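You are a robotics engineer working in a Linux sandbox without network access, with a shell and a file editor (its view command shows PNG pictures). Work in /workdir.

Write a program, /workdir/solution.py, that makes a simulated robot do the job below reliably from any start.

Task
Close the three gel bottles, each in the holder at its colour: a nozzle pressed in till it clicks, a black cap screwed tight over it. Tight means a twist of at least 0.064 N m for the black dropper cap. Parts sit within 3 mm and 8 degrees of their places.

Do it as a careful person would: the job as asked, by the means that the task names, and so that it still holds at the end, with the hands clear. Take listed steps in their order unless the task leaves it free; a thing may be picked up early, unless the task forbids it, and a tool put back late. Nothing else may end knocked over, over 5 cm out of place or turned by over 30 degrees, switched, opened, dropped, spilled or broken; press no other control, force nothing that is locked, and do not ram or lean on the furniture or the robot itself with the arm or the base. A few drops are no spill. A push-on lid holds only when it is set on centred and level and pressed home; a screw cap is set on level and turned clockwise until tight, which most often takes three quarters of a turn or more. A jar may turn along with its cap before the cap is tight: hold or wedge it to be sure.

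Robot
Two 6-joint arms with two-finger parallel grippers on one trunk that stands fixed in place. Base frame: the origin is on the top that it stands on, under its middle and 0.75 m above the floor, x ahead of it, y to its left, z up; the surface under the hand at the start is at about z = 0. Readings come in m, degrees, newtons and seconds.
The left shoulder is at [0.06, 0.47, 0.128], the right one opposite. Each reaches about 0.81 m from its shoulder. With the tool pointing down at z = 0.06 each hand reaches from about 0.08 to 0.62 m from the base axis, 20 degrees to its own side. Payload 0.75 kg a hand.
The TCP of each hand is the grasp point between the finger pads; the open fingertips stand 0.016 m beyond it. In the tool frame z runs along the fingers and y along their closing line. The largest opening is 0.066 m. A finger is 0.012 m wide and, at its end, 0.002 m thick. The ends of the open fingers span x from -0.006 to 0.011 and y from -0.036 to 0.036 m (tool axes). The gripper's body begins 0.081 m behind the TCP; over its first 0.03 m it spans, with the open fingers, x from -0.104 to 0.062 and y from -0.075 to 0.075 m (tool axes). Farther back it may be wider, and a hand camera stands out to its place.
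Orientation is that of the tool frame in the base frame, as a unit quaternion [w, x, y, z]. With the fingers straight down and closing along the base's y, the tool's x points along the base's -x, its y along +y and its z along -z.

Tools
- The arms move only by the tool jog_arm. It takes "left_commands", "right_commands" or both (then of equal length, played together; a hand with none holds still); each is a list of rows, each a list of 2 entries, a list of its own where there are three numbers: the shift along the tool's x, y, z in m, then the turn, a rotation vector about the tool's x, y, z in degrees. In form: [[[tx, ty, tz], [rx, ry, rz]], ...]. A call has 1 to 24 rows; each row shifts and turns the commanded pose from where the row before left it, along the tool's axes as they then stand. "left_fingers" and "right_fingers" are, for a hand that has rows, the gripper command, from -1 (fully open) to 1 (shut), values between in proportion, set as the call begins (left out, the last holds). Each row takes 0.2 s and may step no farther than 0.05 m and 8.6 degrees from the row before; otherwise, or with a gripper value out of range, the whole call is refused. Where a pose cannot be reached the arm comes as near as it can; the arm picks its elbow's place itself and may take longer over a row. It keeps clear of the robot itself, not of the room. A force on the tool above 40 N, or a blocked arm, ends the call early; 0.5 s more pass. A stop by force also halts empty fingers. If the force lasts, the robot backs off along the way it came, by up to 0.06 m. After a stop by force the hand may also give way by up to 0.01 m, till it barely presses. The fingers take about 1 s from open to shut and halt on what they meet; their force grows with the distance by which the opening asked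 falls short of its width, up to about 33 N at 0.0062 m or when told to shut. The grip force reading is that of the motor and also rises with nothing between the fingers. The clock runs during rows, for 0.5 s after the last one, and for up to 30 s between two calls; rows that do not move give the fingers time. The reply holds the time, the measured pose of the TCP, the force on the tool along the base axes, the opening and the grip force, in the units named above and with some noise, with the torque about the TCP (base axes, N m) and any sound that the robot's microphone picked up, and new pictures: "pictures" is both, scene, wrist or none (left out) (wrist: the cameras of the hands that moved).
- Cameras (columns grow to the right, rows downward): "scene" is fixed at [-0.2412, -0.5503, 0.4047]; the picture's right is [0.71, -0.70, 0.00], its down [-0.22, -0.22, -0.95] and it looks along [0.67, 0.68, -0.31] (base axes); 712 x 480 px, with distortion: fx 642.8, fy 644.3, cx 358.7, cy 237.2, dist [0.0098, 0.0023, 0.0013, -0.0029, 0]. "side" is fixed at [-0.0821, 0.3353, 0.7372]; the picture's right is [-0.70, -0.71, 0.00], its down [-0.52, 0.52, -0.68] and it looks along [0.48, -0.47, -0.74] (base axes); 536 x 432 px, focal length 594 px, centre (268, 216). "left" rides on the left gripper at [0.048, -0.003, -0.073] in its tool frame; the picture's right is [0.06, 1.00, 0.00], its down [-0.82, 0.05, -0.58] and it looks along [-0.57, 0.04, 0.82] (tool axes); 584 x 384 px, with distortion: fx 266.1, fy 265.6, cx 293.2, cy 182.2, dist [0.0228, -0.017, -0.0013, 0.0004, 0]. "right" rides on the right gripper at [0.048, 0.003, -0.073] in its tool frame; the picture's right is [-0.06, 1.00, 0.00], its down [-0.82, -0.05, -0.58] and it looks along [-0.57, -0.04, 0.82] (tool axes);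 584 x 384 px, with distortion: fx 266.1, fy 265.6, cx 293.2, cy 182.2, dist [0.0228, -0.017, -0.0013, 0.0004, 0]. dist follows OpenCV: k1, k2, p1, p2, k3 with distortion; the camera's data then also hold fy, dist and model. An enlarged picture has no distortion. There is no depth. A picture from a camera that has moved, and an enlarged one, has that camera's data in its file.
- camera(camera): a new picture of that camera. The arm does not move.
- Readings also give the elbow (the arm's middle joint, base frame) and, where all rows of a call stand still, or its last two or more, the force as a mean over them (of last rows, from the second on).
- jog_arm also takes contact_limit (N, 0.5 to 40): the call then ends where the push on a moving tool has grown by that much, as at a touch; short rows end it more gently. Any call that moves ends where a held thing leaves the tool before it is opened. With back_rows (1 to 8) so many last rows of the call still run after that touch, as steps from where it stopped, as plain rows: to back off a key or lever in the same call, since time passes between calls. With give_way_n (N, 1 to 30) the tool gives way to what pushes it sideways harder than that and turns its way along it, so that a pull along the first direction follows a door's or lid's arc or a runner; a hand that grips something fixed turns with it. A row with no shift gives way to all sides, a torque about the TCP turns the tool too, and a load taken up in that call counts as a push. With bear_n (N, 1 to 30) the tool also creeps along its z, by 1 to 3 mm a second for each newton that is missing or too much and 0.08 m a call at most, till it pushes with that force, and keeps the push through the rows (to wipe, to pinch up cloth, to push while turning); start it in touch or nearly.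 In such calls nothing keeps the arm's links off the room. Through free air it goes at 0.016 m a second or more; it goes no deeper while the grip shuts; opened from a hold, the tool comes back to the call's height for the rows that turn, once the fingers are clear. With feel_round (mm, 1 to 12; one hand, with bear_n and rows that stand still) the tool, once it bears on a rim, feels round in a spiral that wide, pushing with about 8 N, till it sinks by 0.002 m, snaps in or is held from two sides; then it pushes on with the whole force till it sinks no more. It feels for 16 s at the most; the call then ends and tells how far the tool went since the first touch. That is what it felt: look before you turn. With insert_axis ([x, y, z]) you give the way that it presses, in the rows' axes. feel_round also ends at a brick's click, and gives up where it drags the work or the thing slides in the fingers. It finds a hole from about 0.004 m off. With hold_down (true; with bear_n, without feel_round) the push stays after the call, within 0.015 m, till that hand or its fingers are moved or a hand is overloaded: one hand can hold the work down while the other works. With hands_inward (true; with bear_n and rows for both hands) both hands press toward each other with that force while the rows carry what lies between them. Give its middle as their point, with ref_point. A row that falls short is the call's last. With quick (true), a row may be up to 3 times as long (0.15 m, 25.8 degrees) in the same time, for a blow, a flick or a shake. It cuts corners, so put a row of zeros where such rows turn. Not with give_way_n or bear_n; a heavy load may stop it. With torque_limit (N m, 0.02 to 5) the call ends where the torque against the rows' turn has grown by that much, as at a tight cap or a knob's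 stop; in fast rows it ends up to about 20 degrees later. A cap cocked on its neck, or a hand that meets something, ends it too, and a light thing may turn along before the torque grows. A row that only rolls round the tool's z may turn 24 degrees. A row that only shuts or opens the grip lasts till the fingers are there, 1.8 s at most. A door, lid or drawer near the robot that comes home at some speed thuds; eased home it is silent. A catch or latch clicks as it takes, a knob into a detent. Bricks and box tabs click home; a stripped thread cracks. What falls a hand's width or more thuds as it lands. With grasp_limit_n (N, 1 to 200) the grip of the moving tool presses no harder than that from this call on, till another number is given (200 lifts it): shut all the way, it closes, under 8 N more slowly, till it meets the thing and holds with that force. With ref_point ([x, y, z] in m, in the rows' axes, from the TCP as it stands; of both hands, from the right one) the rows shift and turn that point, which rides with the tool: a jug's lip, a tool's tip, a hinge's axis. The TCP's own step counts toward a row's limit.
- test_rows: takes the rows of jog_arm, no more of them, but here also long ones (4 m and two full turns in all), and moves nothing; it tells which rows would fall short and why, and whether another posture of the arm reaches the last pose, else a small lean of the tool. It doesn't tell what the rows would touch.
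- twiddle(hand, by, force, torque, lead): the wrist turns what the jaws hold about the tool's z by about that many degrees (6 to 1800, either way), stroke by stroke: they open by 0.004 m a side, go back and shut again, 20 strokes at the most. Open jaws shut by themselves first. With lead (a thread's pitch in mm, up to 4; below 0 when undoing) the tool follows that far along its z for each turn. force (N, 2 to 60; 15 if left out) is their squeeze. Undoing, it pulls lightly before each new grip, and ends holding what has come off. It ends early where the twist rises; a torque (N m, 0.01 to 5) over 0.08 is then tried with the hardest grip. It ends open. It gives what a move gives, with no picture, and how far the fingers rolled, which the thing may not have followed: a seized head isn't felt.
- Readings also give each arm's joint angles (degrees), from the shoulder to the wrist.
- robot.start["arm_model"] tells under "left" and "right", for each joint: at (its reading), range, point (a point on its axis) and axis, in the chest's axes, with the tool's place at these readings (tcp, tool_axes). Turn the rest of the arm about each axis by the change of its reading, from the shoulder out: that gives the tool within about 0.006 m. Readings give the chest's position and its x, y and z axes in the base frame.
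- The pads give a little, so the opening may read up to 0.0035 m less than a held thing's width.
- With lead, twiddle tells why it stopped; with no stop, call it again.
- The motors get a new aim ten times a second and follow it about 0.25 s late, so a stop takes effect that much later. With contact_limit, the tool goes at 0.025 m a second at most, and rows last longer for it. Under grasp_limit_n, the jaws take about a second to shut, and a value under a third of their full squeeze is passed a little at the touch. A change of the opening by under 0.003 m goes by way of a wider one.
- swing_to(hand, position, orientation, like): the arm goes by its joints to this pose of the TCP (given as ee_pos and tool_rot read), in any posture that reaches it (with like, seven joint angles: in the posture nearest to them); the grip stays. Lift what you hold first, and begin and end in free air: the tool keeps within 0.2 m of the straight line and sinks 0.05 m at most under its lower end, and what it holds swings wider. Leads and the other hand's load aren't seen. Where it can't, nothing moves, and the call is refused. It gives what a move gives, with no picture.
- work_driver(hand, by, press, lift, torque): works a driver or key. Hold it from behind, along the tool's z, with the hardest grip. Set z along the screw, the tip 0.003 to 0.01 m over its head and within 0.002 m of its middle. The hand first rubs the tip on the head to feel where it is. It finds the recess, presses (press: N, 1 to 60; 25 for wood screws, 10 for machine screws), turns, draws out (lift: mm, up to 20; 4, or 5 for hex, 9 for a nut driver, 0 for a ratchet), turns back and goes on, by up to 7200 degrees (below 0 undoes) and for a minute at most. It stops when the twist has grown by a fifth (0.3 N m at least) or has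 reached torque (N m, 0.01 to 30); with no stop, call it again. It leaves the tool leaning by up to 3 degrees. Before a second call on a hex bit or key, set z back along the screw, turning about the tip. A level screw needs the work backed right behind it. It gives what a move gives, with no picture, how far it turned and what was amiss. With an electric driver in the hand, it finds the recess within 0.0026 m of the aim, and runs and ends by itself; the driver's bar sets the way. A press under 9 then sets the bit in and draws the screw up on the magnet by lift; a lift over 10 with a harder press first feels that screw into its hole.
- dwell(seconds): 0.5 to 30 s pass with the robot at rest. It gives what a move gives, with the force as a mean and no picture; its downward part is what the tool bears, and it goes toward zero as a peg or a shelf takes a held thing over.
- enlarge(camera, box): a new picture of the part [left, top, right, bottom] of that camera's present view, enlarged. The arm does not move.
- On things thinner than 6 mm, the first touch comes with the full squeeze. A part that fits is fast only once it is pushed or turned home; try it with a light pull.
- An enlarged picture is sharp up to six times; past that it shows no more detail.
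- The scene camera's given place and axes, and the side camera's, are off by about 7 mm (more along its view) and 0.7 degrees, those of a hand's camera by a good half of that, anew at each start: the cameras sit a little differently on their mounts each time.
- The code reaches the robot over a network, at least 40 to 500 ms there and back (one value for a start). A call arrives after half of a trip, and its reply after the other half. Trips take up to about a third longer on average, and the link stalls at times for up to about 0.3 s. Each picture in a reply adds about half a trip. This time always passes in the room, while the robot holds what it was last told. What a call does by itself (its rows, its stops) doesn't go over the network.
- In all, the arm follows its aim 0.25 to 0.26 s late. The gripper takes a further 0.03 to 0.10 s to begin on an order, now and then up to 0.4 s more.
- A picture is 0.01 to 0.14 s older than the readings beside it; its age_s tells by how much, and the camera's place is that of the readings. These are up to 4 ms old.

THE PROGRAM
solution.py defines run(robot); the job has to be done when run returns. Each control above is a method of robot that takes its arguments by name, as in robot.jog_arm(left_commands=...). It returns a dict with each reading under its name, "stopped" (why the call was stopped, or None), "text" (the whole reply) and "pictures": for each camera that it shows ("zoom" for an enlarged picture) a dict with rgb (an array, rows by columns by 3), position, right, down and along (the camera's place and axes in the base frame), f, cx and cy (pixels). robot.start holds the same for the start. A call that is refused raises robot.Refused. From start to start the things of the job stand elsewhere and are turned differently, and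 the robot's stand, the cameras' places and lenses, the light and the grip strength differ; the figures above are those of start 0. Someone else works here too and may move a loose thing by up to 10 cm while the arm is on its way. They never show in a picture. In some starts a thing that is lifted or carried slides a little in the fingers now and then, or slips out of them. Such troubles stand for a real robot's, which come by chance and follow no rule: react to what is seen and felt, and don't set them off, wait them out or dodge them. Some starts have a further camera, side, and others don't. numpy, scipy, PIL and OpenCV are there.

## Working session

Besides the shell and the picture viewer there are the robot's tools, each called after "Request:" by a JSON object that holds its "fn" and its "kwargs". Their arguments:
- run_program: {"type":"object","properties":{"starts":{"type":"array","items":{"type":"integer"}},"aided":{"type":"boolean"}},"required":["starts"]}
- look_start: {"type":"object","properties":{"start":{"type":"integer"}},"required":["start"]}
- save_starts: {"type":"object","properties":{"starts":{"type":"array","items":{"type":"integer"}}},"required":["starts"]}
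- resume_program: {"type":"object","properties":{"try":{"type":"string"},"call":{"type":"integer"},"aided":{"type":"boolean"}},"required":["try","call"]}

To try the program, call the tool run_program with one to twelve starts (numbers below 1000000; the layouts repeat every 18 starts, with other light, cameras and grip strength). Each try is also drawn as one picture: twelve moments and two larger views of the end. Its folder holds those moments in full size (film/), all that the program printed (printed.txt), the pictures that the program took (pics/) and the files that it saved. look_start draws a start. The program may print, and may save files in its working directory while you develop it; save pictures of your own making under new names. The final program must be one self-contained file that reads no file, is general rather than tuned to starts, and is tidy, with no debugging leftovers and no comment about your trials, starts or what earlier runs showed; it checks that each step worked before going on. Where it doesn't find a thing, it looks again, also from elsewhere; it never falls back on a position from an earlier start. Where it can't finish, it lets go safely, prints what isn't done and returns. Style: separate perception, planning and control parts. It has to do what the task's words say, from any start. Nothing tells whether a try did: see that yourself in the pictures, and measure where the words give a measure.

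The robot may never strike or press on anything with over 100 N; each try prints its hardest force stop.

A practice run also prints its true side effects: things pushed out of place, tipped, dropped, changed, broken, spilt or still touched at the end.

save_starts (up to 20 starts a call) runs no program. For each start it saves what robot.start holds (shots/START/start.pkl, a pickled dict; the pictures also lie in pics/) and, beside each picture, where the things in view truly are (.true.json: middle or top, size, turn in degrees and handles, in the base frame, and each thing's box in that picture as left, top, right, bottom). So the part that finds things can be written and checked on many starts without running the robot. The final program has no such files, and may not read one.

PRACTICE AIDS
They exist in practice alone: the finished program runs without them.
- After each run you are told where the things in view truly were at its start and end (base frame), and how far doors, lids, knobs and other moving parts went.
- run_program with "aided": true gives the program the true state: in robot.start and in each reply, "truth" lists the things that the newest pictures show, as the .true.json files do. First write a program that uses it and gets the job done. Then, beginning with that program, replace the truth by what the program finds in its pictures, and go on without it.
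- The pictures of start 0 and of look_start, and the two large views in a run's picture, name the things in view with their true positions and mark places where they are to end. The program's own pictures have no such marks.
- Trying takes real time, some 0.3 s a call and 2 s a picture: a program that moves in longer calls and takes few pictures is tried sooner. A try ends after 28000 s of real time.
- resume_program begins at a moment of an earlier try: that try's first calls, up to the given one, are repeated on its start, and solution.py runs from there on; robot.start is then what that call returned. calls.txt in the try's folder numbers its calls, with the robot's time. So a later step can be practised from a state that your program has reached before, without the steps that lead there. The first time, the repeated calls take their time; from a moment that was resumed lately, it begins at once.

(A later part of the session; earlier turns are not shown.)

```bash
cd /workdir; ls; ls dev dev/src; cat dev/src/00_head.py; cat dev/src/10_things.py
```

```text
dev
pics
runs
shots
solution.py
start0
dev:
__pycache__
an1.pkl
an1.py
an1.txt
an2.py
an3.py
an4.py
build.py
cal1.pkl
cal1.py
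draw.py
fing1.pkl
fing1.py
fing2.pkl
fing2.py
fk1.py
fr1.py
fr2.npy
fr2.py
geo1.py
geo2.py
geo3.py
geo4.py
lay.py
lay2.py
lib0.py
m.png
m2.png
mont.py
mont2.py
o.py
o1.txt
o2.txt
parts_0.pkl
parts_1.pkl
parts_10.pkl
parts_11.pkl
parts_12.pkl
parts_13.pkl
parts_14.pkl
parts_15.pkl
parts_16.pkl
parts_2.pkl
parts_3.pkl
parts_4.pkl
parts_5.pkl
parts_6.pkl
parts_7.pkl
parts_8.pkl
parts_9.pkl
rect1.py
rect2.py
scene0.png
scene1.png
scene2.png
sol.py
src
t_cal.pkl
t_cal.py
t_parts.py
t_plan.py
vis0.py
zoomchk.py

dev/src:
00_head.py
10_things.py
20_perception.py
30_planning.py
"""Close three gel bottles: stand each in its pocket, click a nozzle in, screw a cap on.

Parts of this file: geometry, perception, planning, control, and the job that ties them together.
Lengths are in metres and angles in radians unless a name says otherwise.
"""
import copy
import itertools
from dataclasses import dataclass, field, replace

import cv2
import numpy as np
from scipy import ndimage
from scipy.spatial.transform import Rotation

cv2.setNumThreads(1)

MM = 1e-3
DEG = np.pi / 180
SIDES = ("left", "right")
COLOURS = ("red", "green", "blue")


# ======================================================================================
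# Geometry
# ======================================================================================

UP = np.array([0.0, 0.0, 1.0])
DOWN = np.diag([-1.0, 1.0, -1.0])


def unit(v):
    return v / np.maximum(np.linalg.norm(v, axis=-1, keepdims=True), 1e-12)


def turn(vector):
    """Rotation matrices of rotation vectors."""
    vector = np.asarray(vector, float)
    return Rotation.from_rotvec(vector.reshape(-1, 3)).as_matrix().reshape(vector.shape[:-1] + (3, 3))


def turn_vector(matrix):
    return Rotation.from_matrix(matrix).as_rotvec()


def about(axis, angle):
    """Rotation matrices about the x, y or z axis (0, 1, 2)."""
    angle = np.asarray(angle, float)
    i, j = (axis + 1) % 3, (axis + 2) % 3
    out = np.zeros(angle.shape + (3, 3))
    out[..., axis, axis] = 1
    out[..., i, i] = out[..., j, j] = np.cos(angle)
    out[..., j, i] = np.sin(angle)
    out[..., i, j] = -out[..., j, i]
    return out


def frame(rotation=np.eye(3), position=(0, 0, 0)):
    """Homogeneous transforms; both arguments may be stacks."""
    rotation, position = np.asarray(rotation, float), np.asarray(position, float)
    out = np.zeros(np.broadcast_shapes(rotation.shape[:-2], position.shape[:-1]) + (4, 4))
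    out[..., :3, :3] = rotation
    out[..., :3, 3] = position
    out[..., 3, 3] = 1
    return out


def level_frame(x, y, z, yaw=0.0):
    return frame(about(2, yaw), (x, y, z))


def inverse(pose):
    back = np.swapaxes(pose[..., :3, :3], -1, -2)
    return frame(back, -(back @ pose[..., :3, 3, None])[..., 0])


def apply(pose, points):
    """Points carried by a pose, or by each pose of a stack."""
    points = np.asarray(points, float)
    if pose.ndim == 2:
        return points @ pose[:3, :3].T + pose[:3, 3]
    return points @ np.swapaxes(pose[..., :3, :3], -1, -2) + pose[..., None, :3, 3]


def shifted(pose, offset):
    out = pose.copy()
    out[..., :3, 3] += offset
    return out


def nudged(pose, step, centre=None):
    """A pose shifted by step[:3] and turned by step[3:] about a centre (base axes)."""
    centre = pose[:3, 3] if centre is None else centre
    rotation = turn(step[3:])
    return frame(rotation @ pose[:3, :3], centre + rotation @ (pose[:3, 3] - centre) + step[:3])


def difference(pose, base):
    """The step that nudges base into pose."""
    return np.r_[pose[:3, 3] - base[:3, 3], turn_vector(pose[:3, :3] @ base[:3, :3].T)]


def heading(pose):
    return np.arctan2(pose[1, 0], pose[0, 0])


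def lean(pose):
    """Angle between a pose's z axis and the vertical."""
    return np.arccos(np.clip(pose[..., 2, 2], -1, 1))


def wrap(angle, period=2 * np.pi):
    return (angle + period / 2) % period - period / 2


def align(a, b):
    """The least rotation that takes direction a to direction b."""
    normal = np.cross(a, b)
    return turn(unit(normal) * np.arctan2(np.linalg.norm(normal), a @ b))


class Chain:
    """Kinematics of one arm: waist, shoulder, elbow and a three-joint wrist."""

    JOINTS = [0, 1, 3, 4, 5, 6]

    def __init__(self, start, side):
        model = start["arm_model"][side]
        chest = frame(np.array(start["chest axes"]).T, start["chest position"])
        points = apply(chest, np.array(model["point"])[self.JOINTS])
        at = np.array(model["at"])[self.JOINTS] * DEG
        self.limits = np.array(model["range"])[self.JOINTS] * DEG
        self.sign = np.sign(model["axis"][0][2])
        self.shoulder = points[1]
        self.upper = about(1, -at[1]) @ about(2, -self.sign * at[0]) @ (points[2] - points[1]) * (1, 0, 1)
        self.fore = np.linalg.norm(points[4] - points[2])
        self.hand = np.linalg.norm(apply(chest, model["tcp"]) - points[4])

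    def links(self, q):
        """Tool pose, elbow, wrist and joint axes at the joint angles q (one set or a stack)."""
        q = np.asarray(q, float)
        waist = about(2, self.sign * q[..., 0])
        upper = waist @ about(1, q[..., 1])
        fore = upper @ about(1, q[..., 2])
        roll = fore @ about(2, self.sign * q[..., 3])
        tool = roll @ about(1, q[..., 4]) @ about(2, self.sign * q[..., 5])
        elbow = self.shoulder + upper @ self.upper
        wrist = elbow + fore[..., 2] * self.fore
        axes = np.stack([self.sign * waist[..., 2], waist[..., 1], waist[..., 1],
                         self.sign * fore[..., 2], roll[..., 1], self.sign * tool[..., 2]], -2)
        return frame(tool, wrist + tool[..., 2] * self.hand), elbow, wrist, axes

    def pose(self, q):
        return self.links(q)[0]

    def jacobian(self, q):
        pose, elbow, wrist, axes = self.links(q)
        pivots = np.array([self.shoulder, self.shoulder, elbow, wrist, wrist, wrist])
        return np.vstack([np.cross(axes, pose[:3, 3] - pivots).T, axes.T])

    def joints(self, pose):
        """Joint angles for tool poses, elbow up and wrist bent down; NaN where out of reach."""
        wrist = pose[..., :3, 3] - pose[..., :3, 2] * self.hand - self.shoulder
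        azimuth = np.arctan2(wrist[..., 1], wrist[..., 0])
        span, upper = np.linalg.norm(wrist, axis=-1), np.linalg.norm(self.upper)
        offset = np.arctan2(self.upper[0], self.upper[2])
        with np.errstate(invalid="ignore"):
            bend = np.arccos((span ** 2 - upper ** 2 - self.fore ** 2) / (2 * upper * self.fore))
        rise = np.arctan2(self.fore * np.sin(bend), upper + self.fore * np.cos(bend))
        shoulder = np.arccos(wrist[..., 2] / span) - rise - offset
        elbow = bend + offset
        rest = about(1, -shoulder - elbow) @ about(2, -azimuth) @ pose[..., :3, :3]
        return np.stack([self.sign * azimuth, shoulder, elbow,
                         self.sign * np.arctan2(rest[..., 1, 2], rest[..., 0, 2]),
                         np.arccos(np.clip(rest[..., 2, 2], -1, 1)),
                         self.sign * np.arctan2(rest[..., 2, 1], -rest[..., 2, 0])], -1)


# ======================================================================================
# The things of the job
# ======================================================================================

BOARD_SIZE, BOARD_TOP = (0.5, 0.26), 0.009
RACK_SIZE, RACK_TOP, RACK_AHEAD = (0.132, 0.027), 0.021, 0.080
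RACK_HOLES, RACK_FLOOR = (-0.048, 0.0, 0.048), 0.012
HOLDER_SIZE, HOLDER_TOP = (0.192, 0.064), 0.035
POCKET_ALONG = {"green": -0.062, "red": 0.0, "blue": 0.062}
POCKET_ACROSS, POCKET_WIDTH, POCKET_FLOOR = 0.0037, 0.0363, 0.013
DOT_ACROSS, DOT_RADIUS = -0.0234, 0.0065
LEAFLET_SIZE, LEAFLET_FOOT, LEAFLET_SLOPE = (0.42, 0.297), 0.007, 60 * DEG

# How a surface looks: brightness of a wall, extra brightness when it faces up, strength of its colour.
WHITE, BLACK, PAINT, LABEL, BORE = (0.6, 0.4, 0), (0.05, 0, 0), (0.55, 0, 1), (0.55, 0, 0), (0.3, 0, 0)
BACKGROUND = (0.58, 0, 0)

# Weights of red, green and blue that bring out a step in brightness or in a colour.
BRIGHT = np.array([0.2, 0.3, 0.5])
TINT = {"red": np.array([0.25, -0.6, 0]), "green": np.array([-0.6, 0.25, 0]),
        "blue": np.array([-0.6, 0, 0.25]), None: np.zeros(3)}
GREY_ON_WOOD = np.array([-0.45, 0.08, 0.62])


def ring(z, half_x, half_y=None, corner=None, centre=(0, 0)):
    """Corners of a level circle or rounded rectangle, anticlockwise."""
    half_y = half_x if half_y is None else half_y
    corner = half_x if corner is None else corner
    angle = (np.arange(32) + 0.5) * np.pi / 16
    way = np.c_[np.cos(angle), np.sin(angle)]
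    flat = np.sign(way) * (half_x - corner, half_y - corner) + way * corner * 1.003 + centre
    return np.c_[flat, np.full(32, z)]


def rectangle(z, size, centre=(0, 0)):
    return np.c_[np.array([(-1, -1), (1, -1), (1, 1), (-1, 1)]) * size / 2 + centre, np.full(4, z)]


def along(corners, spacing):
    """Evenly spaced points on a line through corners, with their tangents and the stretch they lie on."""
    steps = np.diff(corners, axis=0)
    ends = np.r_[0, np.cumsum(np.linalg.norm(steps, axis=1))]
    count = max(1, round(ends[-1] / spacing))
    at = (np.arange(count) + 0.5) * ends[-1] / count
    stretch = np.searchsorted(ends, at) - 1
    tangents = unit(steps[stretch])
    return corners[stretch] + tangents * (at - ends[stretch])[:, None], tangents, stretch


@dataclass
class Edges:
    """Points on a model's edges, with the colour step from the right of each edge to its left."""
    points: np.ndarray
    tangents: np.ndarray
    steps: np.ndarray

    def __getitem__(self, chosen):
        return Edges(self.points[chosen], self.tangents[chosen], self.steps[chosen])

    def __add__(self, other):
        return Edges(np.vstack([self.points, other.points]), np.vstack([self.tangents, other.tangents]),
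                     np.vstack([self.steps, other.steps]))


def outline(corners, spacing, step, closed=True):
    points, tangents, _ = along(np.vstack([corners, corners[:1]]) if closed else corners, spacing)
    return Edges(points, tangents, np.tile(step, (len(points), 1)))


class Solid:
    """A union of convex pieces, each spanned by two rings, that can predict its edges in a picture."""

    def __init__(self, spacing, pieces):
        self.looks = np.array([look for _, _, look in pieces] + [BACKGROUND])
        self.corners = np.array([np.vstack(piece[:2]) for piece in pieces])
        normals, offsets, samples = [], [], []
        for index, (low, high, _) in enumerate(pieces):
            walls = unit(np.cross(np.roll(low, -1, 0) - low, high - low))
            normals.append(np.vstack([walls, -UP, UP]))
            offsets.append(np.r_[(walls * low).sum(1), -low[0, 2], high[0, 2]])
            first = index * (len(low) + 2)
            for lid, corners in enumerate((low, high), len(low)):
                points, tangents, wall = along(np.vstack([corners, corners[:1]]), spacing)
                samples += [(*sample, first + k, first + lid, True) for *sample, k in zip(points, tangents, wall)]
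            for k in range(len(low)):
                points, tangents, _ = along(np.array([low[k], high[k]]), spacing)
                samples += [(*sample, first + k, first + (k - 1) % len(low), False)
                            for sample in zip(points, tangents)]
        self.normals, self.offsets = np.array(normals, np.float32), np.array(offsets, np.float32)
        self.points, self.tangents, self.face_a, self.face_b, self.sharp = map(np.array, zip(*samples))

    def cast(self, eye, targets, up):
        """For rays from the eye to targets: the share of the way to the first hit, and how the hit looks."""
        rates = self.normals @ (targets - eye).T.astype(np.float32)
        room = (self.offsets - self.normals @ eye - 0.03 * MM).astype(np.float32)
        with np.errstate(divide="ignore", invalid="ignore"):
            shares = room[..., None] / rates
        entries = np.where(rates < 0, shares, -np.inf)
        entry = entries.max(1)
        entry[entry > np.where(rates > 0, shares, np.inf).min(1)] = np.inf
        piece, ray = entry.argmin(0), np.arange(len(targets))
        facing = np.maximum(self.normals[piece, entries[piece, :, ray].argmax(1)] @ up, 0)
        look = self.looks[np.where(np.isfinite(entry[piece, ray]), piece, -1)]
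        return entry[piece, ray], np.c_[look[:, 0] + look[:, 1] * facing, look[:, 2]]

    def edges(self, eye, up, colour):
        """The edges that show from a place; eye and up are given in the solid's frame."""
        front = (self.normals @ eye > self.offsets).ravel()
        a, b = front[self.face_a], front[self.face_b]
        chosen = np.flatnonzero(np.where(self.sharp, a | b, a != b))
        chosen = chosen[self.cast(eye, self.points[chosen], up)[0] > 0.997]
        points, tangents = self.points[chosen], self.tangents[chosen]
        across = np.cross(unit(eye - points), tangents)
        looks = self.cast(eye, np.vstack([points + side * 0.3 * MM * unit(across) for side in (1, -1)]), up)[1]
        step = looks[:len(points)] - looks[len(points):]
        shows = (np.abs(step) @ (1, 0.5) > 0.15) & (np.linalg.norm(across, axis=1) > 0.3)
        step = step[shows] / np.maximum(np.abs(step[shows]) @ (1, 0.5), 0.4)[:, None]
        return Edges(points[shows], tangents[shows], step[:, :1] * BRIGHT + step[:, 1:] * TINT[colour])


def turned(look, *sections):
    """Pieces of a round body from sections (low z, low radius, high z, high radius) in millimetres."""
    return [(ring(z0 * MM, r0 * MM), ring(z1 * MM, r1 * MM), look) for z0, r0, z1, r1 in sections]


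def block(look, z0, z1, half_x, half_y, corner):
    return [(*(ring(z * MM, half_x * MM, half_y * MM, corner * MM) for z in (z0, z1)), look)]


@dataclass(eq=False)
class Kind:
    """A sort of part. Its frame has the origin under its foot and z along its axis."""
    name: str
    solid: Solid
    length: float
    radius: float
    bulk: float             # height of the middle of its bulk
    detail: float           # size of the smallest feature that tells where it is
    sure: float             # score above which a fit needs no second opinion
    width: float            # where the fingers hold it
    grip_heights: tuple     # for a grip along its axis, and for one from the side
    lying: float            # its tilt when it lies on a flat floor
    rights_itself: float    # a tilt at which it may be let go and still comes to stand
    square: bool = False


BOTTLE = Kind(
    "bottle",
    Solid(3 * MM, block(PAINT, 0, 56, 17, 17, 3) + turned(PAINT, (56, 16, 62, 10.5))
          + turned(WHITE, (62, 9.5, 76, 9.5)) + turned(BORE, (70, 6.5, 76.1, 6.5))),
    length=76 * MM, radius=17 * MM, bulk=30 * MM, detail=2 * MM, sure=0.8, width=34 * MM,
    grip_heights=(44 * MM, 34 * MM), lying=90 * DEG, rights_itself=0.0, square=True)
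NOZZLE = Kind(
    "nozzle",
    Solid(1.5 * MM, turned(WHITE, (0, 5, 2.5, 6.2), (2.5, 6.2, 9, 6.2), (9, 8.75, 11.5, 8.75),
                           (11.5, 7, 20, 7), (20, 3.8, 32, 1.6))),
    length=32 * MM, radius=8.75 * MM, bulk=13 * MM, detail=1 * MM, sure=0.68, width=14 * MM,
    grip_heights=(16.5 * MM, 18.4 * MM), lying=101.6 * DEG, rights_itself=8 * DEG)
CAP = Kind(
    "cap",
    Solid(2.2 * MM, turned(BLACK, (0, 12.9, 24, 12.9), (24, 12.9, 26.5, 12), (26.5, 12, 28, 10),
                           (28, 8.3, 41.5, 7.3), (41.5, 7.3, 43, 6))),
    length=43 * MM, radius=12.9 * MM, bulk=17 * MM, detail=1.8 * MM, sure=0.92, width=25.8 * MM,
    grip_heights=(12 * MM, 14 * MM), lying=90 * DEG, rights_itself=0.0)


@dataclass(eq=False)
class Part:
    kind: Kind
    colour: str
    pose: np.ndarray
    score: float = 0.0

    @property
    def middle(self):
        return apply(self.pose, UP * self.kind.bulk)

    @property
    def upright(self):
        return lean(self.pose) < 8 * DEG

    def __str__(self):
        return f"{self.colour} {self.kind.name}" if self.colour else self.kind.name


@dataclass
class Scene:
    """What is known of the room. The fixtures' frames lie on the table, z up."""
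    holder: np.ndarray
    board: np.ndarray = None
    leaflet: np.ndarray = None
    parts: list = field(default_factory=list)

    def pocket(self, colour):
        return self.holder @ level_frame(POCKET_ALONG[colour], POCKET_ACROSS, POCKET_FLOOR)

    def floor(self, point):
        """Height of what an upright part would stand on at a point."""
        x, y, _ = apply(inverse(self.board), point)
        if np.hypot(np.abs(x - np.array(RACK_HOLES)).min(), y - RACK_AHEAD) < 5 * MM:
            return RACK_FLOOR
        if abs(x) < RACK_SIZE[0] / 2 and abs(y - RACK_AHEAD) < RACK_SIZE[1] / 2:
            return RACK_TOP
        return BOARD_TOP if abs(x) < BOARD_SIZE[0] / 2 and abs(y) < BOARD_SIZE[1] / 2 else 0.0


LEAFLET_FACE = frame(about(0, LEAFLET_SLOPE), (0, 0, LEAFLET_FOOT))
LEAFLET_CORNERS = apply(LEAFLET_FACE, rectangle(0, LEAFLET_SIZE, (0, LEAFLET_SIZE[1] / 2)))

FIXTURE_EDGES = {
    "holder": sum((outline(rectangle(HOLDER_TOP, (POCKET_WIDTH,) * 2, (x, POCKET_ACROSS)), 4 * MM, -BRIGHT)
                   + outline(ring(HOLDER_TOP, DOT_RADIUS, centre=(x, DOT_ACROSS)), 2.5 * MM, TINT[colour])
                   for colour, x in POCKET_ALONG.items()),
                  outline(rectangle(HOLDER_TOP, HOLDER_SIZE), 4 * MM, BRIGHT)),
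    "board": sum((outline(ring(RACK_TOP, 6.8 * MM, centre=(x, RACK_AHEAD)), 4 * MM, -BRIGHT) for x in RACK_HOLES),
                 outline(rectangle(BOARD_TOP, BOARD_SIZE), 8 * MM, GREY_ON_WOOD)),
    "leaflet": outline(LEAFLET_CORNERS[[3, 0, 1, 2]], 12 * MM, BRIGHT, closed=False),
}

# One finger in the tool frame, y counted outward from the fingertip: the corners that outline it in
# the hand's camera, and rectangles (z, x from, x to, y from, y to) that enclose it.
FINGER_OUTLINE = np.array([(-19.5, 4.7, -36), (-1.7, 0, 15.6), (8.2, 0, 15.6), (8.2, 2, 15.6), (13.4, 12.8, -10)]) * MM
FINGER_SECTIONS = np.array([(15.6, -2, 8.2, 0, 2), (-10, -11, 13.4, 2.3, 13), (-45, -23, 24, 5.5, 27),
                            (-70, -23, 24, 7, 27)]) * MM
WIDE_OPEN = 0.066


def finger(points, opening, side):
    return (points + (0, opening / 2, 0)) * (1, side, 1)
```

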